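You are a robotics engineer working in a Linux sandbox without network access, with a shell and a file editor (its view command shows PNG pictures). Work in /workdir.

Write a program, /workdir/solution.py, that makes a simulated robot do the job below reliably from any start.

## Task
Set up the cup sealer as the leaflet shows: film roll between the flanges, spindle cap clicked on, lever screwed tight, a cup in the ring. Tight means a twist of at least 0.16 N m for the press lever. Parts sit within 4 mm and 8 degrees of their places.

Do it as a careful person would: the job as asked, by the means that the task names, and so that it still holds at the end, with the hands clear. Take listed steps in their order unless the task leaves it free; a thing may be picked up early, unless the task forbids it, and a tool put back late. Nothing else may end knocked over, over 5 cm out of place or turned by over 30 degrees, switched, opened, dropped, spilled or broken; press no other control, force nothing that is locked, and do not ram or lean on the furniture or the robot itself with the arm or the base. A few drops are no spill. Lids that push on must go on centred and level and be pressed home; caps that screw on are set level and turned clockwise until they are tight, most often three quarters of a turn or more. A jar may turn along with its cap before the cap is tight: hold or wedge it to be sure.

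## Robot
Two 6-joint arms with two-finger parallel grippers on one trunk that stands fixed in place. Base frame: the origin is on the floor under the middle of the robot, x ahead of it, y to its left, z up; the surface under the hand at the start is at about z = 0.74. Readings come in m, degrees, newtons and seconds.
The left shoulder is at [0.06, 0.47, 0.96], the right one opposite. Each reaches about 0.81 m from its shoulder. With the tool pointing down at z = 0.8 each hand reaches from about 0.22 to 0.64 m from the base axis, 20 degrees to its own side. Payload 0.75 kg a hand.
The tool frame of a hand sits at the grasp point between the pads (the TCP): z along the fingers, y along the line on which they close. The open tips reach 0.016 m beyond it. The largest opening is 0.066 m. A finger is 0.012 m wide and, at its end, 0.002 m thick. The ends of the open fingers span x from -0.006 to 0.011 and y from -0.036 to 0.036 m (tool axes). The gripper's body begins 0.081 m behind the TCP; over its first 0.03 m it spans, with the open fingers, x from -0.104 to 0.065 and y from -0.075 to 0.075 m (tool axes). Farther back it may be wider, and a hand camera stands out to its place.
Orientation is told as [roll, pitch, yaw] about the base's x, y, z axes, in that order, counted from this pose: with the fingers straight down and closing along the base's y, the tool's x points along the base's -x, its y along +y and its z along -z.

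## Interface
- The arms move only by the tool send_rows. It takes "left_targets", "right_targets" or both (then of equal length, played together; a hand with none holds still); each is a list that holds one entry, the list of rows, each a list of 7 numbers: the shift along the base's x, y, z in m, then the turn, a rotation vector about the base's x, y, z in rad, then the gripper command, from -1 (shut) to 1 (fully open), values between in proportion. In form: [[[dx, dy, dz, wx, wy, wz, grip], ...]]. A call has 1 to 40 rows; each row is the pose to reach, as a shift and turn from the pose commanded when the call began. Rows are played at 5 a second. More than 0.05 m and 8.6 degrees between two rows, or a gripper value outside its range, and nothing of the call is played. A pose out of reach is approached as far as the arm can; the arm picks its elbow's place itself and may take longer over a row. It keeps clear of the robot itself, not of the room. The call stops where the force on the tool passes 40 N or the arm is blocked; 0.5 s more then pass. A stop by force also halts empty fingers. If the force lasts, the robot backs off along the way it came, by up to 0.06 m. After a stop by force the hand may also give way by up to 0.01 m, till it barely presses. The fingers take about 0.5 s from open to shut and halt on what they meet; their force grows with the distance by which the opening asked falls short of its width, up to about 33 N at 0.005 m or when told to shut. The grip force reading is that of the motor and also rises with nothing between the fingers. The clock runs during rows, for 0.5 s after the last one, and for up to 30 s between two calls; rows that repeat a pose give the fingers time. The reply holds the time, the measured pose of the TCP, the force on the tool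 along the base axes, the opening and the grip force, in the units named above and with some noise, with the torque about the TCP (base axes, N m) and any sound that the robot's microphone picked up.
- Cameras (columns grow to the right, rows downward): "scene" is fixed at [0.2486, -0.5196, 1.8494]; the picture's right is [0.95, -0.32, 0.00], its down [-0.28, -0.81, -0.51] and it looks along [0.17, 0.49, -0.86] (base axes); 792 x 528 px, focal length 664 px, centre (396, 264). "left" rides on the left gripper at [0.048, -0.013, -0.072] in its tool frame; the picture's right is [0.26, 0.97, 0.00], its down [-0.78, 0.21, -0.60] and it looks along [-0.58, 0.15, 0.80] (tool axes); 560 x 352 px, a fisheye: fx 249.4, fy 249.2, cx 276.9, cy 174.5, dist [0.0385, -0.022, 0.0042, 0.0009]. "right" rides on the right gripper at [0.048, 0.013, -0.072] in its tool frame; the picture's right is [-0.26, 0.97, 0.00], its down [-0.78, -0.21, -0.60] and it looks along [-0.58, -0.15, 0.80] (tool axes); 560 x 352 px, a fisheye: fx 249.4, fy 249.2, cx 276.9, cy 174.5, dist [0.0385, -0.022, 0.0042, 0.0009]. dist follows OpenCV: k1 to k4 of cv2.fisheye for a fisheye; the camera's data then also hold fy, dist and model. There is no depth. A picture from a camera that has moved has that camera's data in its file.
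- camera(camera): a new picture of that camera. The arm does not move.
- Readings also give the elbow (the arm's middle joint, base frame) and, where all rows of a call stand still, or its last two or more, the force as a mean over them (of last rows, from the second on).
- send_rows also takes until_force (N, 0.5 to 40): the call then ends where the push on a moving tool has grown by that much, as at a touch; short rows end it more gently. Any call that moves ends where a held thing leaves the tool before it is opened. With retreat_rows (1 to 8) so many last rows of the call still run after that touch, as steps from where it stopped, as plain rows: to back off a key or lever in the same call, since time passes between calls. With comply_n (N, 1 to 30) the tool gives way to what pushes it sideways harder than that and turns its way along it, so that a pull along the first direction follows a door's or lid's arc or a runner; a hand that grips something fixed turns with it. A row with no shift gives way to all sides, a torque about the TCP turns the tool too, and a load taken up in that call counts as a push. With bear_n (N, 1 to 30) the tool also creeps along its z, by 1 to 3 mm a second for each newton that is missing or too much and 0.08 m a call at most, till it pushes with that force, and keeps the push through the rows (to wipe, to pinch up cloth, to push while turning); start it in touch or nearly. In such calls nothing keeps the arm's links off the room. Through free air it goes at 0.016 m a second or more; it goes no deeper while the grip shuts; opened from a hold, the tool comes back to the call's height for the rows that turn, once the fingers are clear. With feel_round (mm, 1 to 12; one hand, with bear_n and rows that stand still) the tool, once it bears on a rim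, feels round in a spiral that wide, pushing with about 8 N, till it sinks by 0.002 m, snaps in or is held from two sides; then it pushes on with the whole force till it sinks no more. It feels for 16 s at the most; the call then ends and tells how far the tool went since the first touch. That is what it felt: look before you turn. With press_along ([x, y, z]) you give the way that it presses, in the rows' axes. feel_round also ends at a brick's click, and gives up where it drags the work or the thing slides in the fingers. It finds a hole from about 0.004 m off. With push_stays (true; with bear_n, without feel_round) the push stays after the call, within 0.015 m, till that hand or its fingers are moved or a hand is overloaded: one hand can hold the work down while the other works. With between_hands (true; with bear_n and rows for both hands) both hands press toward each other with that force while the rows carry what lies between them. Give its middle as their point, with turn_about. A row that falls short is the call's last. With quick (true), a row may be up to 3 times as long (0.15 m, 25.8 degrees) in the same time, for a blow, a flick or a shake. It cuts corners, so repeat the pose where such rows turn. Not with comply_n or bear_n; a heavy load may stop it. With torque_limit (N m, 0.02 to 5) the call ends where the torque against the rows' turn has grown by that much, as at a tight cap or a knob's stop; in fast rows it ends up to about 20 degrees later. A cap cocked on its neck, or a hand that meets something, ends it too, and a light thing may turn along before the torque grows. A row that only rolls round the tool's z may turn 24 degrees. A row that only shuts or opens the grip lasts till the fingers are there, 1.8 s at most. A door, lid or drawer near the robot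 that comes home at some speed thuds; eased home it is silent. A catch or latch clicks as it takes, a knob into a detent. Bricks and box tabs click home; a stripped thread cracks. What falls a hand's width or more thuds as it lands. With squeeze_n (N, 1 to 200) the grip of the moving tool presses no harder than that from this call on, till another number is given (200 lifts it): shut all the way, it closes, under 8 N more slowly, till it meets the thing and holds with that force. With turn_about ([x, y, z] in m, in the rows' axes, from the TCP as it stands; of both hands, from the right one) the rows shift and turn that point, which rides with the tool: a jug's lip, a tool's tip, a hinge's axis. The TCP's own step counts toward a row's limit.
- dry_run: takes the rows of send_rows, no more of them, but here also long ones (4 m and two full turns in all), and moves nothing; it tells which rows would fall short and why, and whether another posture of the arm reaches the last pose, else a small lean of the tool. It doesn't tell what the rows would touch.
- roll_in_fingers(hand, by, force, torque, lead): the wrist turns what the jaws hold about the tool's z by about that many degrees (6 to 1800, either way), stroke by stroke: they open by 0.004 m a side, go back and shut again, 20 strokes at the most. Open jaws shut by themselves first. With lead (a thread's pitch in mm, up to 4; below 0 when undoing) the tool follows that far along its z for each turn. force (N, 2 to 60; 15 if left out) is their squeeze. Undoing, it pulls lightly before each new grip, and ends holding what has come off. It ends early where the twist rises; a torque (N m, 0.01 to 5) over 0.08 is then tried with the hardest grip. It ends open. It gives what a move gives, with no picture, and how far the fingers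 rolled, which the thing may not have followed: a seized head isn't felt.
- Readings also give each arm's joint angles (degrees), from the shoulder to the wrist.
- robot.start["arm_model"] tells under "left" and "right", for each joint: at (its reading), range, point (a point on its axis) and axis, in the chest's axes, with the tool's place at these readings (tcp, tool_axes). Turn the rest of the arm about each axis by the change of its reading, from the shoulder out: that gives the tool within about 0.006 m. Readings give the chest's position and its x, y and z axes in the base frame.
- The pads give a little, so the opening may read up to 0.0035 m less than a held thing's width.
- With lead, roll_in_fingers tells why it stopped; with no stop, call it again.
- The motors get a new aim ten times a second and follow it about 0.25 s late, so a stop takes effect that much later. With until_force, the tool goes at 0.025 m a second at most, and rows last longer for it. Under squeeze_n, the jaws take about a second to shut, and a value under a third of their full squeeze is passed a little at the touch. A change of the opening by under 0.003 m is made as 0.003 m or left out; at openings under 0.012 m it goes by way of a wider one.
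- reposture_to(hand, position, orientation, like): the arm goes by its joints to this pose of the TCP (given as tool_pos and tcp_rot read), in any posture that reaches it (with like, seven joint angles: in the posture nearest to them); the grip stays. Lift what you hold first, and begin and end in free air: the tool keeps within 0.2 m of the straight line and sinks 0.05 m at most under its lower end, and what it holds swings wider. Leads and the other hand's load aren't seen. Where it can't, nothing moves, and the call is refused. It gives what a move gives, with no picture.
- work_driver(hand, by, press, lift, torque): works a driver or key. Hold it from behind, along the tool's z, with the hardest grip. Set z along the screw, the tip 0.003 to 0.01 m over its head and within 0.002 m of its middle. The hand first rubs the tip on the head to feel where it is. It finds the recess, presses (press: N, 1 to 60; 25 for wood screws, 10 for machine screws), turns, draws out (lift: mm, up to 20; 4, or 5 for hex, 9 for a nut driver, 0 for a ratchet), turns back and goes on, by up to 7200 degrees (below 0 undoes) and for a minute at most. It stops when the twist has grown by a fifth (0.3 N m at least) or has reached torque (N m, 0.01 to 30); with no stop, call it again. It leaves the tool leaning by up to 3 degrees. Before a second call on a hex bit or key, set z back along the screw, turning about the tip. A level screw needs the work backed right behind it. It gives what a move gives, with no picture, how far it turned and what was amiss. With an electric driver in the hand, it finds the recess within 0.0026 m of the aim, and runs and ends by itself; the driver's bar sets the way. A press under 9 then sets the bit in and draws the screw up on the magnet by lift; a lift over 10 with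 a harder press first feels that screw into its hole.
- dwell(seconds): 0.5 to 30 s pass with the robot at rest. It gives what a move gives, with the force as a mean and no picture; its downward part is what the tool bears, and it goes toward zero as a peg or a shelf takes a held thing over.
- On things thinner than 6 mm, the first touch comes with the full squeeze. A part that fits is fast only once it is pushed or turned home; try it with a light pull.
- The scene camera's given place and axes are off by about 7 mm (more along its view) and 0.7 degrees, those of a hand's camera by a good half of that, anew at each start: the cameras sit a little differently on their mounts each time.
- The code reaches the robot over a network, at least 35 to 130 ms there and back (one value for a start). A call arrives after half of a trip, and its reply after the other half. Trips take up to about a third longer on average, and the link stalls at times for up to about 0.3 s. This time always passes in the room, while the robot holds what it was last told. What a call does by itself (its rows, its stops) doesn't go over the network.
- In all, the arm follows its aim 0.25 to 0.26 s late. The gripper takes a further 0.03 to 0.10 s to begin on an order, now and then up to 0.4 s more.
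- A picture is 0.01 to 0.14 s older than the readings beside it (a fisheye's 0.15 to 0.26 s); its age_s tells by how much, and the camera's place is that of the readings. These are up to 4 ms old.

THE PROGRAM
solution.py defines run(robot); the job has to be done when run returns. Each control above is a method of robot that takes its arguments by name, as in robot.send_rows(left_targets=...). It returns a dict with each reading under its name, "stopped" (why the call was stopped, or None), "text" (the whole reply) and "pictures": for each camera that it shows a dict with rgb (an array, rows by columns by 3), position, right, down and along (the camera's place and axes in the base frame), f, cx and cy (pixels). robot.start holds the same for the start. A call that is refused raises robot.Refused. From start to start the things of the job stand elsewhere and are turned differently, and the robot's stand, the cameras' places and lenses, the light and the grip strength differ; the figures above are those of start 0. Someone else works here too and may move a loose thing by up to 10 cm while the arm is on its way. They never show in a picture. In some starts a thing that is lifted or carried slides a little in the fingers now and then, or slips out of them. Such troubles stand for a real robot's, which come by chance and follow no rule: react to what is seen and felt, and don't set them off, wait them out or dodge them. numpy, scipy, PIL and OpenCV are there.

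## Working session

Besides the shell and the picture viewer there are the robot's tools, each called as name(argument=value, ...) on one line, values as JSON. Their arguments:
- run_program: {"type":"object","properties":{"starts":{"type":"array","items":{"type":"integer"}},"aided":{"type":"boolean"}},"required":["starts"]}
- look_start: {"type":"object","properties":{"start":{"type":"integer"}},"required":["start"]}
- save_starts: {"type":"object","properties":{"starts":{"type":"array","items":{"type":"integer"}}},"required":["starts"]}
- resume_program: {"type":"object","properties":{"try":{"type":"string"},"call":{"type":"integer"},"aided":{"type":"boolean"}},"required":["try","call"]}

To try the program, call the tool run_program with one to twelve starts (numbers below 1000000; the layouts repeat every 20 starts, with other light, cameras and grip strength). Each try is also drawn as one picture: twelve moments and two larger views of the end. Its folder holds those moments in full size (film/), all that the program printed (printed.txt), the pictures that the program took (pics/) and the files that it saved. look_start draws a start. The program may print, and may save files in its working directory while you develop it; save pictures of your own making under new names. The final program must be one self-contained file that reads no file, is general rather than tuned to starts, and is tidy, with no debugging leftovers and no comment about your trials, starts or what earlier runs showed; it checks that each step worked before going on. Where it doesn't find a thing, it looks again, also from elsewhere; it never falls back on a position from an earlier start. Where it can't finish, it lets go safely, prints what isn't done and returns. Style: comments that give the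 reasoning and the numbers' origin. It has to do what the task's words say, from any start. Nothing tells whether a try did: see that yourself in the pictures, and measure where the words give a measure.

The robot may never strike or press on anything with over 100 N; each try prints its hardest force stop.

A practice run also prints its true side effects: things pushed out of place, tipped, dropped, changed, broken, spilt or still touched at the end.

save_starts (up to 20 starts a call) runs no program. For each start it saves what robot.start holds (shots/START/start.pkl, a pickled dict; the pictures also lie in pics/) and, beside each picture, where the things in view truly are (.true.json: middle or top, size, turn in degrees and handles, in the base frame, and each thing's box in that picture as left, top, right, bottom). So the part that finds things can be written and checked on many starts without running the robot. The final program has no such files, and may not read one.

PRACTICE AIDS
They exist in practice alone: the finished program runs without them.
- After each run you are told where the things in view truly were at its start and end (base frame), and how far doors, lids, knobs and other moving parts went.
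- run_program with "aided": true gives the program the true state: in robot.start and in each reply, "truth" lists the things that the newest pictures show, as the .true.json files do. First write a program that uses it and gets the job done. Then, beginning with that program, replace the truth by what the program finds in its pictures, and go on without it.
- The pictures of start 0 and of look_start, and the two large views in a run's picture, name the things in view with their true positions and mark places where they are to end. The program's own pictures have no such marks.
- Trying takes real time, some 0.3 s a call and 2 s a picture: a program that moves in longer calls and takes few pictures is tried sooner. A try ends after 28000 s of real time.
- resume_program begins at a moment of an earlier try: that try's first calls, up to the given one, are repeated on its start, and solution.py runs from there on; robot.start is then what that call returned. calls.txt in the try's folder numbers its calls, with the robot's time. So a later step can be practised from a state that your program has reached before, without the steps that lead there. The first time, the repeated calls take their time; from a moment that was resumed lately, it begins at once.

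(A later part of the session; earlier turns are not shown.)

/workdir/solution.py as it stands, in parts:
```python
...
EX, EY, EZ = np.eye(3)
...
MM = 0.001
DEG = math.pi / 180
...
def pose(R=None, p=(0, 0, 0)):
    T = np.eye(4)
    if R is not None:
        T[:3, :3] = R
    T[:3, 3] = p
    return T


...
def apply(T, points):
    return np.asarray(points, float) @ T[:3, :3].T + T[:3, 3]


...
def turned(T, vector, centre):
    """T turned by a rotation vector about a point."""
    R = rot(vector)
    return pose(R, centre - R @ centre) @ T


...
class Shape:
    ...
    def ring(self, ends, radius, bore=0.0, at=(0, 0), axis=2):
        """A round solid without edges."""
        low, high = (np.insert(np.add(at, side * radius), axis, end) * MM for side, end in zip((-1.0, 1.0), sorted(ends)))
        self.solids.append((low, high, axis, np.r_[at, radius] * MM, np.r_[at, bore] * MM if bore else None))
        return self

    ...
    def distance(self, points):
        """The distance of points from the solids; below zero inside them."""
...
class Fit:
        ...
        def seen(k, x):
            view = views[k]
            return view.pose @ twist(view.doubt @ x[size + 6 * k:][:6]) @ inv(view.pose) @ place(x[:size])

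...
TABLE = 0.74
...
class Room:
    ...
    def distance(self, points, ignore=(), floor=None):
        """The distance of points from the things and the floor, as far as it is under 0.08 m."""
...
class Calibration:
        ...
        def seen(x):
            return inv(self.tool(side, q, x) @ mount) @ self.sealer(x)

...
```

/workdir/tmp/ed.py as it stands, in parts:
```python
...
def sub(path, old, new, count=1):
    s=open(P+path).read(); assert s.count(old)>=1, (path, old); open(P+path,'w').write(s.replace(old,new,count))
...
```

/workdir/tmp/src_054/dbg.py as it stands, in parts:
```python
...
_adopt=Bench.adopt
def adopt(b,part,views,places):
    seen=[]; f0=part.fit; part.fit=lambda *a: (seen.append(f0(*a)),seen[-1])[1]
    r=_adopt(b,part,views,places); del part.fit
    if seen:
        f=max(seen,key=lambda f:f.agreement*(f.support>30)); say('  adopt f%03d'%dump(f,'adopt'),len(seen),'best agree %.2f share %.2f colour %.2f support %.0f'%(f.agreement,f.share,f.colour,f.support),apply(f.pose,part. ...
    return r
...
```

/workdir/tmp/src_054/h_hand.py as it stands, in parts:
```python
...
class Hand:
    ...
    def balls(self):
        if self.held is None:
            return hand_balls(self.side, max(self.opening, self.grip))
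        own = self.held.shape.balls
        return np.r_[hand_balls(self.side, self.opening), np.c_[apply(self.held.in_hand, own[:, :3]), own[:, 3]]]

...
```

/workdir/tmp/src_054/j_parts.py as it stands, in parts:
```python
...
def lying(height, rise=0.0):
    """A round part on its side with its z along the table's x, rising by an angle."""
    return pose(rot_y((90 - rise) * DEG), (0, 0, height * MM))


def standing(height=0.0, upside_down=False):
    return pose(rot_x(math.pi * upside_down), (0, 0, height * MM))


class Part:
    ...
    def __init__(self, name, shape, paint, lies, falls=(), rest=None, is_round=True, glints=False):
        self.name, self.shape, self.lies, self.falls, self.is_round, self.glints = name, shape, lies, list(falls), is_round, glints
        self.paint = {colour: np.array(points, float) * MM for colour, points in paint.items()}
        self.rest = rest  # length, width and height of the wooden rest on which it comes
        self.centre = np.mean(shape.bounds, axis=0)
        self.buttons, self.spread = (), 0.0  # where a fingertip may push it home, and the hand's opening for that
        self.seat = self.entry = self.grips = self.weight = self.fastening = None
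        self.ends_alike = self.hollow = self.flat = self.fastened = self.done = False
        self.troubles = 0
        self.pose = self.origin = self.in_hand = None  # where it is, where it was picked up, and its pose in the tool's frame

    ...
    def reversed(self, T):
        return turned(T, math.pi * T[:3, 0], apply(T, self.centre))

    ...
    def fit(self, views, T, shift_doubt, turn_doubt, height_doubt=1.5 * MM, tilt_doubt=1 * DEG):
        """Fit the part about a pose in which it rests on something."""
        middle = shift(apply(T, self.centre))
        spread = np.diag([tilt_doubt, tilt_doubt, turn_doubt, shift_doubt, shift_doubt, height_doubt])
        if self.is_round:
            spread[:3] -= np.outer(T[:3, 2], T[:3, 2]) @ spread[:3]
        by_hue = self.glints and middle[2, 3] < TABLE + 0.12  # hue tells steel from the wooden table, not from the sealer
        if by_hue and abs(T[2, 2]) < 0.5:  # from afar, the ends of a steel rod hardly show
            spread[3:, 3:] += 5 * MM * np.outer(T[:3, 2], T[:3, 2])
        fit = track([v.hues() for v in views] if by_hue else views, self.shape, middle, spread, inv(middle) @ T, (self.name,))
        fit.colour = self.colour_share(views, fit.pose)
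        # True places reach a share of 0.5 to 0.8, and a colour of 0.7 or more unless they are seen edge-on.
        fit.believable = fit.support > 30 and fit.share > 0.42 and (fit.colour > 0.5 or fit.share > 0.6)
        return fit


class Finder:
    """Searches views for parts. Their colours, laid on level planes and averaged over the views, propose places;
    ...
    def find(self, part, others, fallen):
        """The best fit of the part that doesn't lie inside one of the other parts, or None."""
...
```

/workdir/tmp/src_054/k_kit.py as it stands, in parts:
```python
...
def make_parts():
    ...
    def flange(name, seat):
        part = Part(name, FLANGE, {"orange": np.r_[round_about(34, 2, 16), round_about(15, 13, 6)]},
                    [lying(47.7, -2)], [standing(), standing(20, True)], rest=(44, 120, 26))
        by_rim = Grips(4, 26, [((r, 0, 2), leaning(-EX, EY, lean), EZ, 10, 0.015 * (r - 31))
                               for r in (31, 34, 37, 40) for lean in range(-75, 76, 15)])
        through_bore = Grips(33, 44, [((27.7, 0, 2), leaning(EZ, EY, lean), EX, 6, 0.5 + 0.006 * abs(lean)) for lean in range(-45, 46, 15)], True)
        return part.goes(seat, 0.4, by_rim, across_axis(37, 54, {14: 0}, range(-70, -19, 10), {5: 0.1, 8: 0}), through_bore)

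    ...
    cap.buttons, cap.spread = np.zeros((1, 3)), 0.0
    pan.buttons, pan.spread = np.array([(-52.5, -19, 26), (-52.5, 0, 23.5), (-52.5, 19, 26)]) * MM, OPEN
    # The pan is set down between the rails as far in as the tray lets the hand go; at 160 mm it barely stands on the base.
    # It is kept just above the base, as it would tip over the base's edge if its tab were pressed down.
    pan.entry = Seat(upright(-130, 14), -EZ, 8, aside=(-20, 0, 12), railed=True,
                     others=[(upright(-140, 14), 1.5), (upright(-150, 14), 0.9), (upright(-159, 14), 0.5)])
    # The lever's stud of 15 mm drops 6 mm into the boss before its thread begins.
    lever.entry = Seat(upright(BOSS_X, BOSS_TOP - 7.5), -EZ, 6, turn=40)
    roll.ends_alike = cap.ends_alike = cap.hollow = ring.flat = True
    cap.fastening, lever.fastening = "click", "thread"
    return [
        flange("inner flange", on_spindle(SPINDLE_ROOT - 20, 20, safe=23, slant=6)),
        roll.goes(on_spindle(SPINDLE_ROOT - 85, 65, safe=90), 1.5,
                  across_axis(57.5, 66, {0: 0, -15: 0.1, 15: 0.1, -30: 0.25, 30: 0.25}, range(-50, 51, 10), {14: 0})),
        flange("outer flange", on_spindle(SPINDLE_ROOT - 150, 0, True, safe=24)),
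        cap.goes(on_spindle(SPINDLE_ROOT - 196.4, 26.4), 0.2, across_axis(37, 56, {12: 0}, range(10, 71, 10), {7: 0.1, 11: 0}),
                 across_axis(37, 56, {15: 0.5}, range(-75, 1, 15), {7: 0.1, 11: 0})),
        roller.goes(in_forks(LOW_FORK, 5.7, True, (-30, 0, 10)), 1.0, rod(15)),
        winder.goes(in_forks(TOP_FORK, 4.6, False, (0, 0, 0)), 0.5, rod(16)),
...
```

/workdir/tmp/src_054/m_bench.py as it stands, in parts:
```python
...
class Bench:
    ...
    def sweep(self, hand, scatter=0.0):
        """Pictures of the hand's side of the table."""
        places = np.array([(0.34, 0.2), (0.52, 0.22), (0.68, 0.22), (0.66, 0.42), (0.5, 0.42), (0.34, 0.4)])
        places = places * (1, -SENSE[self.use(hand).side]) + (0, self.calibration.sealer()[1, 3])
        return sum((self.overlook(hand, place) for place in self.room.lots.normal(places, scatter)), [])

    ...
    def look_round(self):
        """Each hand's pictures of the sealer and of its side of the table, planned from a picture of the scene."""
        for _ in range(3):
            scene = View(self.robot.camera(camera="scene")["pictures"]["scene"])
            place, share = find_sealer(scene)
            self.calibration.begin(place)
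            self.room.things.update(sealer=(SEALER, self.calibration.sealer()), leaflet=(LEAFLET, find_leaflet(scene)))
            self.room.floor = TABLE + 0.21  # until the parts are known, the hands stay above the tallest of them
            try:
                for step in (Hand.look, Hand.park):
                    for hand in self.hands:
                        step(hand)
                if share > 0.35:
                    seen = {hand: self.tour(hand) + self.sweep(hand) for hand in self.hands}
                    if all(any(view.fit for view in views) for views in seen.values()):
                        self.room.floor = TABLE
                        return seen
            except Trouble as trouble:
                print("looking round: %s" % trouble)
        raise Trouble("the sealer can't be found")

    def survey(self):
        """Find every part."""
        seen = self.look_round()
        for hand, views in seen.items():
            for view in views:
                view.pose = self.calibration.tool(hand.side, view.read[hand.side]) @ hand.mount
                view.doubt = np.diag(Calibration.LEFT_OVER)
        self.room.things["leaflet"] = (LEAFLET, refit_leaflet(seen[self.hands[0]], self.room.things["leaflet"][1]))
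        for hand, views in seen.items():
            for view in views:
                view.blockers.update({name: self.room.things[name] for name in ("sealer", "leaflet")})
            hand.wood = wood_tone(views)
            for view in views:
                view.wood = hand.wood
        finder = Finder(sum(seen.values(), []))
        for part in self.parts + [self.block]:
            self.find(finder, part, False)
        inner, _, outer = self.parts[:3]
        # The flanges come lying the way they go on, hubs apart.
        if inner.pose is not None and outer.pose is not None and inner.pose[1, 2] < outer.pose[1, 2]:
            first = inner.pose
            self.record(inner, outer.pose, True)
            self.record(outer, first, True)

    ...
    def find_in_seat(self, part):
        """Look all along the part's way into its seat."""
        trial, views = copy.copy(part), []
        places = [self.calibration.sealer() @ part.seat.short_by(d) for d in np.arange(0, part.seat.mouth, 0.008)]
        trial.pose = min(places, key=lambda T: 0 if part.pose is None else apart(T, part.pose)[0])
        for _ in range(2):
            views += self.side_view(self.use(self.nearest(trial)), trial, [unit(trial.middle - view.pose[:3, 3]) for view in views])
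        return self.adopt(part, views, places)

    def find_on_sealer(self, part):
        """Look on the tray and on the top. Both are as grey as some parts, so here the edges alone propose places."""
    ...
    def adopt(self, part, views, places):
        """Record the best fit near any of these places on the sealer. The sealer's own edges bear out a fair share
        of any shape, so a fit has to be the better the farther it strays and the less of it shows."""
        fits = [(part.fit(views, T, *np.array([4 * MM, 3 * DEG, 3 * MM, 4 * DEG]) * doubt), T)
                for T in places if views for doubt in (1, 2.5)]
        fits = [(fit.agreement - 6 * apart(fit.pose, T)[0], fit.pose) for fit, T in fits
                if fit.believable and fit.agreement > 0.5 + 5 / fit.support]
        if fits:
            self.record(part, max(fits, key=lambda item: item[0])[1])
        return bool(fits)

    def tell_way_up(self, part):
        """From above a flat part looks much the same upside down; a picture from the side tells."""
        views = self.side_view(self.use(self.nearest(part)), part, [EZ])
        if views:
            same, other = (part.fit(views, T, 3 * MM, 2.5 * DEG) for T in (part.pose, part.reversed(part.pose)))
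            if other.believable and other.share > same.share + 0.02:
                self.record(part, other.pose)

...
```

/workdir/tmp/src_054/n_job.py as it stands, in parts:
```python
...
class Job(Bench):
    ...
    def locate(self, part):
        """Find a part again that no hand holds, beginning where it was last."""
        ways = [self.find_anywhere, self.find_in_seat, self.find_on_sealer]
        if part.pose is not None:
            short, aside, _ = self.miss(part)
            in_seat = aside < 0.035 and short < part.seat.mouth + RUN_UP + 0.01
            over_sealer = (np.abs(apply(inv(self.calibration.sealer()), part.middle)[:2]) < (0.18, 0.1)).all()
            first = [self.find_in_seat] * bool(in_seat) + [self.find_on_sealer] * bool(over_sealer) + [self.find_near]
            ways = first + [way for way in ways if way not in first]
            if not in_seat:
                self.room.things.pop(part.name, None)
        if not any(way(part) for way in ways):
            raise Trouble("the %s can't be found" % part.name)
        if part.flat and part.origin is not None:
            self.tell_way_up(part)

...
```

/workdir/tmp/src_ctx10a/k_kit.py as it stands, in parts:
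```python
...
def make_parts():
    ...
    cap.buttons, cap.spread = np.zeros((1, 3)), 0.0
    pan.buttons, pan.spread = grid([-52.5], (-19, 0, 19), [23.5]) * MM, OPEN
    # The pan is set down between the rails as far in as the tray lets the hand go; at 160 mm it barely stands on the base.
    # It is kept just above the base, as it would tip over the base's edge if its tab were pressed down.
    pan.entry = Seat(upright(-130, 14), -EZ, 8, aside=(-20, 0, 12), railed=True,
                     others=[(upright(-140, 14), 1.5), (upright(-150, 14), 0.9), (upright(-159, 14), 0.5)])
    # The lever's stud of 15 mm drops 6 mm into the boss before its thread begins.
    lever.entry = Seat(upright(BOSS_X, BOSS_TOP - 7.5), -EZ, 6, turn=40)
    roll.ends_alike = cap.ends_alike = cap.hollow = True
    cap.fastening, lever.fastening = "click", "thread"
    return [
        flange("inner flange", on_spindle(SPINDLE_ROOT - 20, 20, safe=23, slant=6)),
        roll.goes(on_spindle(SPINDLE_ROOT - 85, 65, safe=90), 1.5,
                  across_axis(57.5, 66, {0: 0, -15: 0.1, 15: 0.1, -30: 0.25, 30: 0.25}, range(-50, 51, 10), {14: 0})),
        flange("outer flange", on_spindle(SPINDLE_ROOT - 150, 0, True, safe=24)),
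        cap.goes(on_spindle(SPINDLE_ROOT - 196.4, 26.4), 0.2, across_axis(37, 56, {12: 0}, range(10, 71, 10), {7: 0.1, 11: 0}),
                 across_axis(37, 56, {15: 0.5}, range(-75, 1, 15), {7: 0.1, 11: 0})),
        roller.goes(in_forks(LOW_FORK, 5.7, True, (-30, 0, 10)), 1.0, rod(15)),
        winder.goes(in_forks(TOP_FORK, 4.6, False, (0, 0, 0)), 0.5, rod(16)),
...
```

```bash
cd /workdir && cat > tmp/e1.py <<'E'
exec(open('/workdir/tmp/ed.py').read())
sub('m_bench.py','''                    if all(any(view.fit for view in views) for views in seen.values()):
                        self.room.floor = TABLE
                        return seen''','''                    if all(any(view.fit for view in views) for views in seen.values()):
                        return seen''')
sub('m_bench.py','''        finder = Finder(sum(seen.values(), []))
        for part in self.parts + [self.block]:
            self.find(finder, part, False)
        inner, _, outer = self.parts[:3]
''','''        (inner, _, outer, *_, lever), views = self.parts, sum(seen.values(), [])
        missing = self.parts[:-1] + [self.block, lever]  # the lever may stand in the block, which then hides its stud
        for attempt in range(3):
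            if missing:
                views += sum((self.sweep(hand, 0.03) for hand in self.hands if attempt), [])
                finder = Finder(views)
                missing = [part for part in missing if not self.find(finder, part, attempt == 2)]
        self.room.floor = TABLE
''')
sub('m_bench.py','''        return self.adopt(part, views, places)

    def adopt(self, part, views, places):''','''
        def lies_there(fit):
            gaps = self.room.distance(apply(fit.pose, part.shape.balls[:, :3]), (part.name,)) - part.shape.balls[:, 3]
            return fit.colour > 0.5 and gaps.min() > -4 * MM

        return self.adopt(part, views, places, lies_there)

    def adopt(self, part, views, places, possible=lambda fit: True):''')
sub('m_bench.py','''                if fit.believable and fit.agreement > 0.5 + 5 / fit.support]''','''                if fit.believable and fit.agreement > 0.5 + 5 / fit.support and possible(fit)]''')
sub('m_bench.py','''            same, other = (part.fit(views, T, 3 * MM, 2.5 * DEG) for T in (part.pose, part.reversed(part.pose)))
''','''            overturned = turned(part.pose, math.pi * part.pose[:3, 0], apply(part.pose, part.flat * EZ))
            same, other = (part.fit(views, T, 3 * MM, 2.5 * DEG) for T in (part.pose, overturned))
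''')
sub('j_parts.py','''        self.ends_alike = self.hollow = self.flat = self.fastened = self.done = False
''','''        self.flat = 0.0  # of a flat part, the height of the plane that stays where it is if the part lies upside down
        self.ends_alike = self.hollow = self.fastened = self.done = False
''')
sub('j_parts.py','middle[2, 3] < TABLE + 0.12  #','middle[2, 3] < TABLE + 0.06  #')
sub('k_kit.py','''                    [lying(47.7, -2)], [standing(), standing(20, True)], rest=(44, 120, 26))
''','''                    [lying(47.7, -2)], [standing(), standing(20, True)], rest=(44, 120, 26))
        part.flat = 2 * MM
''')
sub('k_kit.py','''    roll.ends_alike = cap.ends_alike = cap.hollow = ring.flat = True
    cap.fastening, lever.fastening = "click", "thread"
''','''    roll.ends_alike = cap.ends_alike = cap.hollow = True
    cap.fastening, lever.fastening, ring.flat = "click", "thread", 10 * MM
''')
sub('n_job.py','''            first = [self.find_in_seat] * bool(in_seat) + [self.find_on_sealer] * bool(over_sealer) + [self.find_near]
''','''            over_sealer &= part.troubles % 2  # every other time the table comes first, lest a false find hold up the search
            first = [self.find_in_seat] * bool(in_seat) + [self.find_on_sealer] * bool(over_sealer) + [self.find_near]
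''')
sub('n_job.py','''        if part.flat and part.origin is not None:
''','''        if part.flat and part.origin is not None and abs(part.pose[2, 2]) > 0.7:
''')
sub('dbg.py','''def adopt(b,part,views,places):''','''def adopt(b,part,views,places,*a):''')
sub('dbg.py','''r=_adopt(b,part,views,places); del''','''r=_adopt(b,part,views,places,*a); del''')
E
python3 tmp/e1.py && ./build.sh src/dbg.py && grep -n "\.flat" solution.py && cat src/h_hand.py
```

```text
212:        near = np.flatnonzero(np.less(*_through_box(eye, d, *self.bounds, margin)))
394:        k = np.flatnonzero(seen)
815:                k = np.flatnonzero(np.maximum(shape.bounds[0] - local, local - shape.bounds[1]).max(1) < nearest.clip(0))
1000:        for j in np.flatnonzero(np.abs(way) > 0.99):
1404:        self.flat = 0.0  # of a flat part, the height of the plane that stays where it is if the part lies upside down
1624:        part.flat = 2 * MM
1656:    cap.fastening, lever.fastening, ring.flat = "click", "thread", 10 * MM
1769:            usable = np.flatnonzero(picking.max(0) > 0)
2092:            overturned = turned(part.pose, math.pi * part.pose[:3, 0], apply(part.pose, part.flat * EZ))
2477:        if part.flat and part.origin is not None and abs(part.pose[2, 2]) > 0.7:
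# ---------------------------------------------------------------- moving a hand

OPEN, FULL_SQUEEZE = 0.066, 200
STIFFNESS = np.array([135, 50, 230, 40, 60, 20])  # N m per rad: the motors' torque against how far they lag
PARK = {side: inverse(side, pose(DOWN, (0.28, SHOULDER[side][1], 1.15))) for side in SENSE}


class Stopped(Trouble):
    """The robot ended a move by itself."""


class Friction:
    """How far each joint's command must lead for the joint to move: a sag, plus a dead band in the way it goes.

    Per joint, a Kalman filter learns (sag, sag per N m of gravity, dead band) from where each move ends."""

    def __init__(self):
        self.x = np.array([[0, 0, 0, 0, 0, 0], [0, -0.13, -0.1, -0.25, -0.13, -0.04],
                           [0.16, 0.9, 0.42, 0.15, 0.28, 0.2]]).T * DEG
        doubt = np.array([[0.1, 0.3, 0.2, 0.15, 0.15, 0.15], [0.001, 0.04, 0.05, 0.2, 0.2, 0.2],
                          [0.05, 0.15, 0.1, 0.06, 0.08, 0.08]]).T * DEG
        self.P, self.bounds = doubt[:, :, None] ** 2 * np.eye(3), (self.x - 6 * doubt, self.x + 6 * doubt)

    def lead(self, moment, way):
        return self.x[:, 0] + self.x[:, 1] * moment + self.x[:, 2] * way

    def doubt(self, angles):
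        self.P[:, 0, 0] += np.square(angles)

    def learn(self, moment, way, lead):
        miss = lead - self.lead(moment, way)
        for j in np.flatnonzero(np.abs(way) > 0.99):
            h = np.array([1, moment[j], way[j]])
            # Friction differs by about 0.1 degrees from move to move; a miss far beyond that is more likely a touch.
            total = h @ self.P[j] @ h + (0.1 * DEG) ** 2
            total *= max(1.0, abs(miss[j]) / (3 * math.sqrt(total)))
            gain = self.P[j] @ h / total
            self.x[j] += gain * miss[j]
            self.P[j] -= np.outer(gain, gain) * total
        self.x = np.clip(self.x, *self.bounds)


class Hand:
    """One arm. Poses are the true ones of the fingers; postures are true joint angles unless named as read."""

    def __init__(self, robot, side, room, calibration):
        self.robot, self.side, self.room, self.calibration = robot, side, room, calibration
        self.friction = Friction()
        self.grip, self.squeeze = OPEN, FULL_SQUEEZE  # the opening asked for, and the limit on its force
        self.held = self.grips = None  # the part in the fingers, and the family of the grip last taken
        self.command = None  # the pose last commanded, to which rows are relative
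        self.adrift = False  # a stop leaves that pose known only roughly
        self.missed = []  # the tool poses of grips that have failed
        self.clicked = self.jarred = False  # whether a click was heard, and whether a thud or a stop has come
        self.other = None
        self.note(robot.start)
        self.mount, self.wood = fit_mount(side, View(robot.start["pictures"][side]), self.opening), None

    # -- readings

    def call(self, control, **arguments):
        try:
            reply = getattr(self.robot, control)(**arguments)
        except self.robot.Refused as refusal:
            raise Trouble("the robot refused a move: %s" % refusal) from None
        self.other.note(reply)
        self.note(reply)
        self.clicked |= any(sound in str(reply.get("heard")) for sound in ("snap", "click"))
        self.jarred |= "thud" in str(reply.get("heard")) or bool(reply.get("stopped"))

    def note(self, reply):
        side = self.side
        self.reply = reply
        self.opening = reply[side + "_opening"]
        self.force = np.array(reply[side + "_ft_force"], float)
        turn = Rotation.from_euler("xyz", reply[side + "_tcp_rot"], degrees=True).as_matrix() @ DOWN
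        self.read = np.radians(reply[side + "_joint angles"])[[0, 1, 3, 4, 5, 6]]
        self._sharpen(pose(turn, reply[side + "_tool_pos"]), 0.05 * DEG, 0.035 * DEG)
        self.announce()

    def announce(self):
        """Tell the room where this arm and its load are."""
        tool, (shoulder, _, elbow, wrist, _, _), _ = chain(self.side, self.q)
        own = {self.side + " hand": (hand_shape(self.opening), tool),
               self.side + " forearm": (LIMB, frame(wrist - elbow, EY, elbow)),
               self.side + " upper arm": (LIMB, frame(elbow - shoulder, EY, shoulder))}
        if self.held is not None:
            self.held.pose = self.tool @ self.held.in_hand
            own[self.held.name] = (self.held.shape, self.held.pose)
        self.room.things.update(own)
        self.room.own[self.side] = tuple(own)

    def _sharpen(self, T, turn_doubt, joint_doubt):
        """Joint angles come rounded to 0.1 degrees, or 1 mm at the hand; a read pose gives them more finely."""
        F = forward(self.side, self.read)
        weights = 1 / np.array([turn_doubt] * 3 + [0.1 * MM] * 3)
        J = jacobian(self.side, self.read, F[:3, 3]) * weights[:, None]
        miss = np.r_[rot_vector(T[:3, :3] @ F[:3, :3].T), T[:3, 3] - F[:3, 3]] * weights
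        self.read = self.read + np.linalg.solve(J.T @ J + np.eye(6) / joint_doubt ** 2, J.T @ miss)

    @property
    def q(self):
        return self.read + self.calibration.errors(self.side, self.read)

    @property
    def tool(self):
        return self.calibration.tool(self.side, self.read)

    def parked(self):
        return effort(self.q - PARK[self.side]) < 0.08

    def at_width(self):
        """Whether the fingers stand at the width that they should meet; the pads give by up to 3.5 mm."""
        width = self.grips.width
        return max(width - 0.0045, 0.2 * width) < self.opening < width + 0.004

    def holds(self):
        return self.held is not None and self.at_width()

    def posture(self, T):
        return inverse(self.side, T @ inv(self.calibration.hand(self.side)))

    def balls(self):
        if self.held is None:
            return hand_balls(self.side, max(self.opening, self.grip))
        own = self.held.shape.balls
        return np.r_[hand_balls(self.side, self.opening), np.c_[apply(self.held.in_hand, own[:, :3]), own[:, 3]]]

    def look(self):
        """A picture that knows what is in its way, and has its true pose from the sealer in it."""
        view = View(self.robot.camera(camera=self.side)["pictures"][self.side])
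        self._sharpen(view.given @ inv(MOUNT[self.side]), 0.02 * DEG, 0.1 * DEG)
        view.usable &= ~finger_mask(view, self.mount, self.opening)
        view.blockers = {name: thing for name, thing in self.room.things.items() if not name.startswith(self.side)}
        view.wood, view.read = self.wood, {hand.side: hand.read for hand in (self, self.other)}
        self.calibration.learn(self.side, self.read, self.mount, view)
        view.blockers["sealer"] = self.room.things["sealer"] = (SEALER, self.calibration.sealer())
        return view

    # -- motion

    def reposture(self, q):
        """Go by the robot's own joint move, which also makes the commanded pose known."""
        T = forward(self.side, q)
        angles = Rotation.from_matrix(T[:3, :3] @ DOWN).as_euler("xyz", degrees=True)
        self.call("reposture_to", hand=self.side, position=T[:3, 3].tolist(), orientation=angles.tolist(),
                  like=np.insert(np.degrees(q), 2, 0).tolist())
        self.command = T

    def send(self, commands, **options):
        """Play commanded postures as rows, with more rows put in where a step is near the limit of 0.05 m or 8.6 degrees."""
        poses, last = [], self.command
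        for T in forward_many(self.side, np.array(commands))[0]:
            distance, angle = apart(last, T)
            count = int(max(distance / 0.047, angle / (8 * DEG))) + 1
            poses += [between(last, T, (k + 1) / count) for k in range(count)]
            last = T
        for first in range(0, len(poses), 40):
            batch = poses[first:first + 40]
            rows = [[*(T[:3, 3] - self.command[:3, 3]).tolist(), *rot_vector(T[:3, :3] @ self.command[:3, :3].T).tolist(),
                     min(1.0, self.grip / OPEN * 2 - 1)] for T in batch]
            self.call("send_rows", **{self.side + "_targets": [rows]}, **options)
            self.command = batch[-1]
            if self.reply["stopped"]:
                # The robot now holds the arm where it is, so its command lies above it by the sag.
                self.command, self.adrift = forward(self.side, self.aim(self.read)), True
                self.friction.doubt(0.3 * DEG)
                raise Stopped("the %s arm was stopped: %s" % (self.side, self.reply["stopped"]))

    def strain(self, q, push=(0, 0, 0)):
        """How far the joints give under the held part's weight and under a push with the tool."""
        tool = forward(self.side, q)
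        torque = jacobian(self.side, q, tool[:3, 3])[3:].T @ push
        if self.held is not None:
            torque += jacobian(self.side, q, apply(tool @ self.held.in_hand, self.held.centre))[5] * self.held.weight
        return np.clip(torque / STIFFNESS, -0.1, 0.1)  # a longer lead gives no more torque, and reads as being blocked

    def aim(self, q, way=0.0, push=(0, 0, 0)):
        """The command that takes the joints, going this way, to a read posture."""
        return q + self.friction.lead(moments(self.side, q), way) + self.strain(q, push)

    def follow(self, path, push=None, ease=True):
        """Follow postures, one a row, leading each joint by its friction; with ease the lead is then taken back.

        A push, even one of zero, says that the hand may touch something; it builds up over the first rows."""
        path = np.array(path) - [self.calibration.errors(self.side, q) for q in path]
        # Under 0.01 degrees a row, a joint's creep inside its dead band keeps up with less than the full lead.
        ways = np.clip(np.diff(np.r_[[self.read if push is None else path[0]], path], axis=0) / (0.01 * DEG), -1, 1)
        forces = np.zeros((len(path), 3)) + (0 if push is None else push)
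        commands = [self.aim(path[k], ways[k], forces[k] * min(1.0, (k + 1) / 4)) for k in range(len(path))]
        self.friction.doubt(0.02 * DEG + 0.15 * DEG * min(1.0, effort(path[-1] - self.read) / 0.3))
        self.send(commands + [self.aim(path[-1], way, forces[-1]) for way in (ways[-1], ways[-1], 0)] * ease)
        if push is None:
            self.friction.learn(moments(self.side, path[-1]), ways[-1], commands[-1] - self.strain(path[-1]) - self.read)
            # Friction doesn't explain so wide a miss; the robot may have cut the command short to keep clear of itself.
            self.adrift |= effort(path[-1] - self.read) > 0.015

    def travel(self, goal, haste=1.0, narrow=True):
        """Go to a posture by a path that keeps clear of everything known; the narrower the path, the slower."""
        if self.adrift:
            self.adrift = False
            self.reposture(self.aim(self.read))
            self.friction.doubt(0.3 * DEG)
        for margin, speed in ((0.025, 0.16), (0.02, 0.13), (0.014, 0.08), (0.008, 0.04))[:4 if narrow else 1]:
            corners = self.room.route(self.side, self.q, goal, self.balls(), margin)
            if corners is not None:
                break
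        else:
            raise NoPath("no free path for the %s arm" % self.side)
        try:
            self.follow([a + (b - a) * share for a, b in zip(corners, corners[1:])
                         for share in eased(max(effort(b - a), 0.35 * np.abs(b - a).max()) / (speed * haste))])
        except Stopped:
            # Stretched out, the arm stops for its own friction; anywhere else it has met something or lost its load.
            if self.read[2] > WELL_BENT + 10 * DEG or haste < 0.3 or (self.held is not None and not self.holds()):
                raise
            self.travel(goal, haste / 2)

    def park(self):
        """Go and wait over the hand's own side of the table. At the start both hands are above all that stands on it."""
        if self.command is None:
            self.reposture(PARK[self.side])
        elif not self.parked():
            self.travel(PARK[self.side])

    def trace(self, poses, push=None, ease=True):
        path = self.posture(np.array(poses))
        if slack(path).min() < -6 * DEG:
            raise Trouble("a straight move of the %s hand leaves its reach" % self.side)
        self.follow(path, push, ease)

    def line(self, T, speed=0.06, start=None, push=None):
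        """Go to a pose in a straight line, from where the hand is or from start."""
        start = self.tool if start is None else start
        distance, angle = apart(start, T)
        shares = eased(max(distance, 0.15 * angle) / speed)
        self.trace([between(start, T, share) for share in (shares if push is None else np.r_[0, shares])], push)

    def wiggle(self, T, point, way, radius, force):
        """Press a point of the tool frame along a way while it circles about where pose T has it and rocks about the way."""
        side = frame(way, np.roll(way, 1))[:3, :3]
        angles = np.arange(33) * 2 * math.pi / 10
        sizes = radius * np.minimum(1, np.minimum(angles, angles[::-1]) / 3)
        self.trace([shift(size * side @ (math.cos(a), math.sin(a), 0)) @ turned(T, way * 4 * size * math.sin(0.62 * a), apply(T, point))
                    for a, size in zip(angles, sizes)], force * way)

    def press(self, T, way, force):
        """Press hard at a pose. The push circles about its way, as a steady one sticks. Up and down the arm gives by 7 mm
        for each newton, so a fingertip, which may slide, circles with hardly more than the joints' friction."""
        angles, sway = np.arange(15) * math.pi / 3, 2.0 if self.held is None else 0.18 * force
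        sizes = sway * np.r_[np.ones(13), 0.5, 0]
        pushes = np.c_[sizes * np.cos(angles), sizes * np.sin(angles), np.full(15, force)]
        self.trace([T] * 15, pushes @ frame(way, np.roll(way, 1))[:3, :3].T, ease=False)

    def settle(self, T, point=(0, 0, 0), tolerance=1.0 * MM, along=None, tries=6):
        """Bring a point of the tool frame to where pose T has it, by the readings; errors along a given axis count little.

        A joint lands about 0.1 degrees off its aim, so the last millimetre is left to as few joints as will do."""
        goal = apply(T, point)
        weights = np.eye(6) * ([0.03] * 3 + [1] * 3)  # a degree weighs like half a millimetre
        if along is not None:
            weights[3:, 3:] -= 0.8 * np.outer(along, along)
        for attempt in range(tries + 1):
            tool, q = self.tool, self.q
            miss = weights @ np.r_[rot_vector(T[:3, :3] @ tool[:3, :3].T), goal - apply(tool, point)]
            if attempt and norm(miss) > 0.01:
                raise Trouble("something holds the %s hand back" % self.side)
            if norm(miss) < tolerance or attempt == tries:
                return
            J = weights @ jacobian(self.side, q, apply(tool, point))
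            options = []
            for use in grid(*[(False, True)] * 6)[1:]:
                step = np.zeros(6)
                step[use] = np.linalg.solve(J[:, use].T @ J[:, use] + 1e-5 * np.eye(use.sum()), J[:, use].T @ miss)
                options.append((norm(miss - J @ step) ** 2 + np.square(J[:, use] * 0.09 * DEG).sum(), step))
            step = min(options, key=lambda option: option[0])[1]
            self.follow([q + step * share for share in eased(effort(step) / 0.03)])

    def set_grip(self, opening, rows=3):
        """Move the fingers only, with the arm's command in the middle of its dead bands, so that it pushes nowhere."""
        self.grip = opening
        self.send([self.aim(self.read)] * rows)

    def shut(self, grips):
        """Close the fingers for a grip of this family; a gentle one takes longer."""
        options = {"squeeze_n": grips.squeeze} if grips.squeeze != self.squeeze else {}
        self.grip, self.grips, self.squeeze = 0.0, grips, grips.squeeze
        self.send([self.aim(self.read)] * (6 if grips.squeeze == FULL_SQUEEZE else 15), **options)

    def swing(self, T, centre, angles, push=None, ease=True):
        """Turn pose T about an upright line, clockwise from the first of two angles to the second."""
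        first, last = angles
        shares = np.r_[0, eased(abs(last - first) / (40 * DEG))]
        self.trace([turned(T, -EZ * (first + (last - first) * share), centre) for share in shares], push, ease)

    def torque(self, centre):
        """What the motors give, joints' friction and all, to turn the hand clockwise about an upright line."""
        poses = np.array([turned(self.tool, -EZ * a, centre) for a in (-0.01, 0.01)])
        rates = np.diff(self.posture(poses), axis=0)[0] / 0.02
        wrench = np.r_[self.reply[self.side + "_wrist_torque"], self.force]
        return -wrench @ jacobian(self.side, self.read, forward(self.side, self.read)[:3, 3]) @ rates


def eased(seconds):
    """The shares of a move, one for each row of 0.2 s, starting and ending gently."""
    count = max(1, math.ceil(seconds / 0.2))
    speeds = np.minimum(np.minimum(np.arange(count + min(count - 1, 2)), np.arange(count + min(count - 1, 2))[::-1]) + 1, 3)
    return np.cumsum(speeds) / speeds.sum()


def viewpoints(hand, target, ways, distances, costs=0.0):
    """Postures from which the hand's camera looks at a point, which then shows just beyond the open fingertips.

    The best come first: by the cost given for each way, by how near they look from and by how far the arm must go."""
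    rolls = twists(np.outer(np.arange(0, 360, 15) * DEG, (0, 0, 1, 0, 0, 0)))
    centring = pose(rot(swing(unit((0, -0.15, 1)), EZ))) @ inv(hand.mount)
    eyes = np.array([[frame(way, np.array([0.3, 1, 0.1]), target - unit(way) * d) for d in distances] for way in ways])
    Q = hand.posture(eyes[:, :, None] @ rolls @ centring)
    costs = (np.reshape(costs, (-1, 1, 1)) + 2 * np.array(distances)[:, None] + 0.5 * effort(Q - hand.q) + 0.1 * np.abs(Q[..., 3])
             + 3 * np.maximum(WELL_BENT - Q[..., 2], 0))
    reached = slack(Q) > 3 * DEG
    Q = Q[reached][np.argsort(costs[reached])[:600]]
    return Q[hand.room.gaps(hand.side, Q, hand_balls(hand.side, OPEN)) > 0.03] if len(Q) else Q
```

run_program(starts=[200,201,209,310,311,312,313,314,315,316])

```text
start 200: the program ran to its end; ended at 1688 s after 563 calls; force stops 0; side effects: none; picture: runs/056_start200/film.png
truly, at the start (base frame, m): orange flange middle [0.523, -0.117, 0.788], turned 100.0 degrees; orange flange middle [0.538, -0.198, 0.788], turned 100.0 degrees; film roll middle [0.317, -0.122, 0.776], turned 180.0 degrees; steel roller middle [0.639, 0.268, 0.766], turned 47.0 degrees; blue winder middle [0.543, 0.315, 0.766], turned 86.0 degrees; drip pan middle [0.302, 0.485, 0.756], turned 94.0 degrees; cup ring middle [0.308, 0.321, 0.75], turned -87.0 degrees; plastic cup middle [0.44, 0.289, 0.792], turned -103.0 degrees; spindle cap middle [0.388, -0.287, 0.768], turned -72.0 degrees; press lever middle [0.436, 0.479, 0.844], turned -91.0 degrees; roll rest middle [0.317, -0.122, 0.746], turned -91.0 degrees
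truly, at the end (base frame, m): orange flange middle [0.565, 0.169, 1.054], turned 180.0 degrees; orange flange middle [0.565, 0.018, 1.054], turned -1.0 degrees; film roll middle [0.565, 0.094, 1.054], turned 0.0 degrees; steel roller middle [0.394, 0.1, 0.905], turned 0.0 degrees; blue winder middle [0.43, 0.092, 1.012], turned 0.0 degrees; drip pan middle [0.32, 0.101, 0.771], turned -90.0 degrees; cup ring middle [0.322, 0.1, 0.88], turned 171.0 degrees; plastic cup middle [0.322, 0.1, 0.84], turned -56.0 degrees; spindle cap middle [0.565, -0.006, 1.055], turned 0.0 degrees; press lever middle [0.478, 0.1, 1.09], turned -131.0 degrees; lever block middle [0.437, 0.478, 0.765], turned -91.0 degrees

start 201: the program ran to its end; ended at 1617 s after 565 calls; force stops 0; side effects: none; picture: runs/056_start201/film.png
truly, at the start (base frame, m): orange flange middle [0.48, -0.182, 0.788], turned 108.0 degrees; orange flange middle [0.505, -0.261, 0.788], turned 108.0 degrees; film roll middle [0.322, -0.186, 0.776], turned -149.0 degrees; steel roller middle [0.652, 0.228, 0.766], turned 91.0 degrees; blue winder middle [0.543, 0.309, 0.766], turned 86.0 degrees; drip pan middle [0.309, 0.501, 0.756], turned -53.0 degrees; cup ring middle [0.308, 0.267, 0.75], turned -91.0 degrees; plastic cup middle [0.444, 0.193, 0.792], turned -102.0 degrees; spindle cap middle [0.352, -0.325, 0.768], turned -112.0 degrees; press lever middle [0.51, 0.543, 0.753], turned -70.0 degrees; roll rest middle [0.322, -0.186, 0.746], turned -59.0 degrees
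truly, at the end (base frame, m): orange flange middle [0.565, 0.119, 1.054], turned 180.0 degrees; orange flange middle [0.565, -0.031, 1.054], turned 0.0 degrees; film roll middle [0.565, 0.044, 1.054], turned 0.0 degrees; steel roller middle [0.395, 0.049, 0.905], turned 0.0 degrees; blue winder middle [0.43, 0.04, 1.012], turned 0.0 degrees; drip pan middle [0.32, 0.05, 0.771], turned -89.0 degrees; cup ring middle [0.322, 0.05, 0.88], turned 38.0 degrees; plastic cup middle [0.323, 0.051, 0.84], turned -3.0 degrees; spindle cap middle [0.565, -0.056, 1.055], turned 0.0 degrees; press lever middle [0.478, 0.05, 1.09], turned 141.0 degrees; lever block middle [0.44, 0.43, 0.765], turned -90.0 degrees; cap rest middle [0.353, -0.325, 0.746], turned -112.0 degrees

start 209: the program ran to its end; ended at 1830 s after 659 calls; force stops 2, the hardest at 41 N; side effects: none; picture: runs/056_start209/film.png
truly, at the start (base frame, m): orange flange middle [0.548, -0.15, 0.788], turned 100.0 degrees; orange flange middle [0.563, -0.231, 0.788], turned 100.0 degrees; film roll middle [0.382, -0.119, 0.776], turned -150.0 degrees; steel roller middle [0.733, 0.282, 0.766], turned 60.0 degrees; blue winder middle [0.612, 0.36, 0.766], turned 88.0 degrees; drip pan middle [0.356, 0.446, 0.756], turned 177.0 degrees; cup ring middle [0.355, 0.276, 0.75], turned -90.0 degrees; plastic cup middle [0.492, 0.347, 0.792], turned -116.0 degrees; spindle cap middle [0.496, -0.319, 0.768], turned -116.0 degrees; press lever middle [0.494, 0.51, 0.844], turned -101.0 degrees; roll rest middle [0.382, -0.119, 0.746], turned -61.0 degrees
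truly, at the end (base frame, m): orange flange middle [0.615, 0.169, 1.054], turned 180.0 degrees; orange flange middle [0.615, 0.019, 1.054], turned 0.0 degrees; film roll middle [0.615, 0.094, 1.054], turned 0.0 degrees; steel roller middle [0.445, 0.1, 0.905], turned -180.0 degrees; blue winder middle [0.481, 0.09, 1.012], turned 0.0 degrees; drip pan middle [0.37, 0.101, 0.771], turned -90.0 degrees; cup ring middle [0.373, 0.101, 0.88], turned 24.0 degrees; plastic cup middle [0.374, 0.1, 0.84], turned -159.0 degrees; press lever middle [0.528, 0.1, 1.09], turned -22.0 degrees; lever block middle [0.495, 0.51, 0.765], turned -101.0 degrees

start 310: the program ran to its end; ended at 1640 s after 595 calls; force stops 0; side effects: none; picture: runs/056_start310/film.png
truly, at the start (base frame, m): orange flange middle [0.547, -0.148, 0.788], turned 118.0 degrees; orange flange middle [0.586, -0.221, 0.788], turned 118.0 degrees; film roll middle [0.403, -0.2, 0.776], turned -149.0 degrees; steel roller middle [0.671, 0.326, 0.766], turned 78.0 degrees; blue winder middle [0.592, 0.385, 0.766], turned 93.0 degrees; drip pan middle [0.318, 0.504, 0.756], turned -108.0 degrees; cup ring middle [0.335, 0.293, 0.75], turned -125.0 degrees; plastic cup middle [0.479, 0.324, 0.792], turned -93.0 degrees; spindle cap middle [0.355, -0.342, 0.768], turned -86.0 degrees; press lever middle [0.505, 0.546, 0.753], turned -175.0 degrees; roll rest middle [0.403, -0.2, 0.746], turned -60.0 degrees
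truly, at the end (base frame, m): orange flange middle [0.615, 0.169, 1.054], turned -180.0 degrees; orange flange middle [0.615, 0.019, 1.054], turned -1.0 degrees; film roll middle [0.615, 0.094, 1.054], turned 0.0 degrees; steel roller middle [0.444, 0.099, 0.905], turned 0.0 degrees; blue winder middle [0.481, 0.09, 1.012], turned 0.0 degrees; drip pan middle [0.37, 0.101, 0.771], turned -90.0 degrees; cup ring middle [0.372, 0.101, 0.88], turned -121.0 degrees; plastic cup middle [0.373, 0.101, 0.84], turned 70.0 degrees; spindle cap middle [0.615, -0.006, 1.055], turned 0.0 degrees; press lever middle [0.528, 0.1, 1.09], turned 120.0 degrees; cap rest middle [0.355, -0.341, 0.746], turned -86.0 degrees; lever block middle [0.49, 0.48, 0.765], turned -90.0 degrees

start 311: the program ran to its end; ended at 2107 s after 703 calls; force stops 2, the hardest at 47 N; side effects: none; picture: runs/056_start311/film.png
truly, at the start (base frame, m): orange flange middle [0.537, -0.124, 0.788], turned 63.0 degrees; orange flange middle [0.499, -0.198, 0.788], turned 63.0 degrees; film roll middle [0.385, -0.076, 0.776], turned 178.0 degrees; steel roller middle [0.72, 0.288, 0.766], turned 74.0 degrees; blue winder middle [0.624, 0.372, 0.766], turned 87.0 degrees; drip pan middle [0.35, 0.524, 0.756], turned -155.0 degrees; cup ring middle [0.329, 0.302, 0.75], turned -101.0 degrees; plastic cup middle [0.495, 0.298, 0.792], turned -121.0 degrees; spindle cap middle [0.328, -0.202, 0.768], turned -61.0 degrees; press lever middle [0.398, 0.528, 0.765], turned 146.0 degrees; roll rest middle [0.385, -0.075, 0.746], turned -88.0 degrees; cap rest middle [0.328, -0.202, 0.746], turned -61.0 degrees
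truly, at the end (base frame, m): orange flange middle [0.615, 0.169, 1.054], turned 180.0 degrees; orange flange middle [0.615, 0.019, 1.054], turned -1.0 degrees; film roll middle [0.615, 0.094, 1.054], turned 0.0 degrees; steel roller middle [0.444, 0.101, 0.905], turned 0.0 degrees; blue winder middle [0.48, 0.09, 1.012], turned 0.0 degrees; drip pan middle [0.37, 0.099, 0.771], turned -90.0 degrees; cup ring middle [0.371, 0.1, 0.88], turned 46.0 degrees; plastic cup middle [0.372, 0.1, 0.84], turned -104.0 degrees; spindle cap middle [0.615, -0.006, 1.055], turned 0.0 degrees; press lever middle [0.528, 0.1, 1.09], turned -88.0 degrees; lever block middle [0.495, 0.479, 0.765], turned -93.0 degrees

start 312: the program ran to its end; ended at 1780 s after 664 calls; force stops 2, the hardest at 44 N; side effects: none; picture: runs/056_start312/film.png
truly, at the start (base frame, m): orange flange middle [0.52, -0.159, 0.788], turned 85.0 degrees; orange flange middle [0.512, -0.241, 0.788], turned 85.0 degrees; film roll middle [0.355, -0.176, 0.776], turned 155.0 degrees; steel roller middle [0.651, 0.313, 0.766], turned 99.0 degrees; blue winder middle [0.59, 0.336, 0.766], turned 85.0 degrees; drip pan middle [0.339, 0.517, 0.756], turned -103.0 degrees; cup ring middle [0.331, 0.348, 0.75], turned -161.0 degrees; plastic cup middle [0.48, 0.325, 0.792], turned -90.0 degrees; spindle cap middle [0.357, -0.311, 0.768], turned -61.0 degrees; press lever middle [0.504, 0.569, 0.753], turned -37.0 degrees; roll rest middle [0.355, -0.176, 0.746], turned -115.0 degrees
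truly, at the end (base frame, m): orange flange middle [0.615, 0.169, 1.054], turned -180.0 degrees; orange flange middle [0.615, 0.018, 1.054], turned 1.0 degrees; film roll middle [0.615, 0.094, 1.054], turned 0.0 degrees; steel roller middle [0.445, 0.1, 0.905], turned 0.0 degrees; blue winder middle [0.481, 0.09, 1.012], turned 0.0 degrees; drip pan middle [0.37, 0.101, 0.771], turned -90.0 degrees; cup ring middle [0.372, 0.101, 0.88], turned 37.0 degrees; plastic cup middle [0.372, 0.1, 0.84], turned -103.0 degrees; spindle cap middle [0.615, -0.006, 1.055], turned 0.0 degrees; press lever middle [0.528, 0.1, 1.09], turned 150.0 degrees; lever block middle [0.49, 0.48, 0.765], turned -90.0 degrees; cap rest middle [0.356, -0.312, 0.746], turned -61.0 degrees

start 313: the program ran to its end; ended at 1662 s after 576 calls; force stops 2, the hardest at 56 N; side effects: none; picture: runs/056_start313/film.png
truly, at the start (base frame, m): orange flange middle [0.507, -0.138, 0.788], turned 85.0 degrees; orange flange middle [0.5, -0.22, 0.788], turned 85.0 degrees; film roll middle [0.368, -0.099, 0.776], turned 170.0 degrees; steel roller middle [0.68, 0.241, 0.766], turned 104.0 degrees; blue winder middle [0.603, 0.33, 0.766], turned 83.0 degrees; drip pan middle [0.357, 0.526, 0.756], turned 4.0 degrees; cup ring middle [0.333, 0.293, 0.75], turned -89.0 degrees; plastic cup middle [0.476, 0.304, 0.792], turned -82.0 degrees; spindle cap middle [0.566, -0.29, 0.768], turned -93.0 degrees; press lever middle [0.571, 0.596, 0.753], turned 145.0 degrees; roll rest middle [0.368, -0.099, 0.746], turned -101.0 degrees
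truly, at the end (base frame, m): orange flange middle [0.615, 0.169, 1.054], turned 180.0 degrees; orange flange middle [0.615, 0.018, 1.054], turned -1.0 degrees; film roll middle [0.615, 0.094, 1.054], turned 0.0 degrees; steel roller middle [0.444, 0.1, 0.905], turned 0.0 degrees; blue winder middle [0.481, 0.091, 1.012], turned 0.0 degrees; drip pan middle [0.37, 0.101, 0.771], turned -90.0 degrees; cup ring middle [0.372, 0.101, 0.88], turned -68.0 degrees; plastic cup middle [0.372, 0.102, 0.84], turned -79.0 degrees; spindle cap middle [0.615, -0.006, 1.055], turned 0.0 degrees; press lever middle [0.528, 0.1, 1.09], turned -161.0 degrees; lever block middle [0.49, 0.48, 0.765], turned -90.0 degrees

start 314: the program ran to its end; ended at 1659 s after 560 calls; force stops 0; side effects: none; picture: runs/056_start314/film.png
truly, at the start (base frame, m): orange flange middle [0.501, -0.072, 0.788], turned 88.0 degrees; orange flange middle [0.498, -0.154, 0.788], turned 88.0 degrees; film roll middle [0.38, -0.151, 0.776], turned -177.0 degrees; steel roller middle [0.72, 0.277, 0.766], turned 155.0 degrees; blue winder middle [0.578, 0.335, 0.766], turned 79.0 degrees; drip pan middle [0.423, 0.508, 0.756], turned -67.0 degrees; cup ring middle [0.326, 0.301, 0.75], turned 39.0 degrees; plastic cup middle [0.48, 0.32, 0.792], turned -90.0 degrees; spindle cap middle [0.355, -0.277, 0.768], turned -124.0 degrees; press lever middle [0.553, 0.51, 0.844], turned -88.0 degrees; roll rest middle [0.38, -0.151, 0.746], turned -88.0 degrees; flange rest middle [0.5, -0.113, 0.753], turned -92.0 degrees
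truly, at the end (base frame, m): orange flange middle [0.615, 0.169, 1.054], turned 180.0 degrees; orange flange middle [0.615, 0.018, 1.054], turned 0.0 degrees; film roll middle [0.615, 0.094, 1.054], turned 0.0 degrees; steel roller middle [0.445, 0.1, 0.905], turned 0.0 degrees; blue winder middle [0.48, 0.09, 1.012], turned 0.0 degrees; drip pan middle [0.37, 0.101, 0.771], turned -90.0 degrees; cup ring middle [0.371, 0.101, 0.88], turned 137.0 degrees; plastic cup middle [0.372, 0.101, 0.84], turned -114.0 degrees; spindle cap middle [0.615, -0.006, 1.055], turned 0.0 degrees; press lever middle [0.528, 0.1, 1.09], turned -89.0 degrees

start 315: the program ran to its end; ended at 1712 s after 607 calls; force stops 0; side effects: none; picture: runs/056_start315/film.png
truly, at the start (base frame, m): orange flange middle [0.471, -0.062, 0.788], turned 82.0 degrees; orange flange middle [0.46, -0.144, 0.788], turned 82.0 degrees; film roll middle [0.327, -0.187, 0.776], turned 150.0 degrees; steel roller middle [0.697, 0.339, 0.766], turned 133.0 degrees; blue winder middle [0.593, 0.33, 0.766], turned 94.0 degrees; drip pan middle [0.364, 0.457, 0.756], turned 79.0 degrees; cup ring middle [0.354, 0.282, 0.75], turned -86.0 degrees; plastic cup middle [0.5, 0.328, 0.792], turned -87.0 degrees; spindle cap middle [0.515, -0.284, 0.768], turned -83.0 degrees; press lever middle [0.49, 0.604, 0.753], turned -161.0 degrees; roll rest middle [0.327, -0.187, 0.746], turned -121.0 degrees; flange rest middle [0.466, -0.103, 0.753], turned -98.0 degrees
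truly, at the end (base frame, m): orange flange middle [0.615, 0.169, 1.054], turned -180.0 degrees; orange flange middle [0.615, 0.019, 1.054], turned 0.0 degrees; film roll middle [0.615, 0.094, 1.054], turned -180.0 degrees; steel roller middle [0.444, 0.1, 0.905], turned 0.0 degrees; blue winder middle [0.481, 0.09, 1.012], turned 0.0 degrees; drip pan middle [0.37, 0.101, 0.771], turned -90.0 degrees; cup ring middle [0.372, 0.101, 0.88], turned -81.0 degrees; plastic cup middle [0.371, 0.1, 0.84], turned 34.0 degrees; press lever middle [0.528, 0.1, 1.09], turned 113.0 degrees; lever block middle [0.49, 0.48, 0.765], turned -90.0 degrees

start 316: the program ran to its end; ended at 1758 s after 639 calls; force stops 0; side effects: none; picture: runs/056_start316/film.png
truly, at the start (base frame, m): orange flange middle [0.495, -0.098, 0.788], turned 50.0 degrees; orange flange middle [0.442, -0.161, 0.788], turned 50.0 degrees; film roll middle [0.31, -0.153, 0.776], turned -165.0 degrees; steel roller middle [0.688, 0.307, 0.766], turned 135.0 degrees; blue winder middle [0.577, 0.318, 0.766], turned 96.0 degrees; drip pan middle [0.353, 0.561, 0.756], turned -164.0 degrees; cup ring middle [0.338, 0.29, 0.75], turned -70.0 degrees; plastic cup middle [0.477, 0.339, 0.792], turned 176.0 degrees; spindle cap middle [0.349, -0.334, 0.768], turned -106.0 degrees; press lever middle [0.579, 0.546, 0.753], turned 176.0 degrees; roll rest middle [0.31, -0.153, 0.746], turned -75.0 degrees; flange rest middle [0.469, -0.129, 0.753], turned -130.0 degrees
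truly, at the end (base frame, m): orange flange middle [0.615, 0.169, 1.054], turned -180.0 degrees; orange flange middle [0.615, 0.018, 1.054], turned -3.0 degrees; film roll middle [0.615, 0.094, 1.054], turned 0.0 degrees; steel roller middle [0.445, 0.1, 0.905], turned 0.0 degrees; blue winder middle [0.481, 0.09, 1.012], turned 0.0 degrees; drip pan middle [0.37, 0.1, 0.771], turned -89.0 degrees; cup ring middle [0.371, 0.101, 0.88], turned -68.0 degrees; plastic cup middle [0.371, 0.101, 0.84], turned -157.0 degrees; spindle cap middle [0.615, -0.006, 1.055], turned 0.0 degrees; press lever middle [0.528, 0.1, 1.09], turned -160.0 degrees; cap rest middle [0.349, -0.333, 0.746], turned -105.0 degrees; lever block middle [0.49, 0.48, 0.765], turned -90.0 degrees
```

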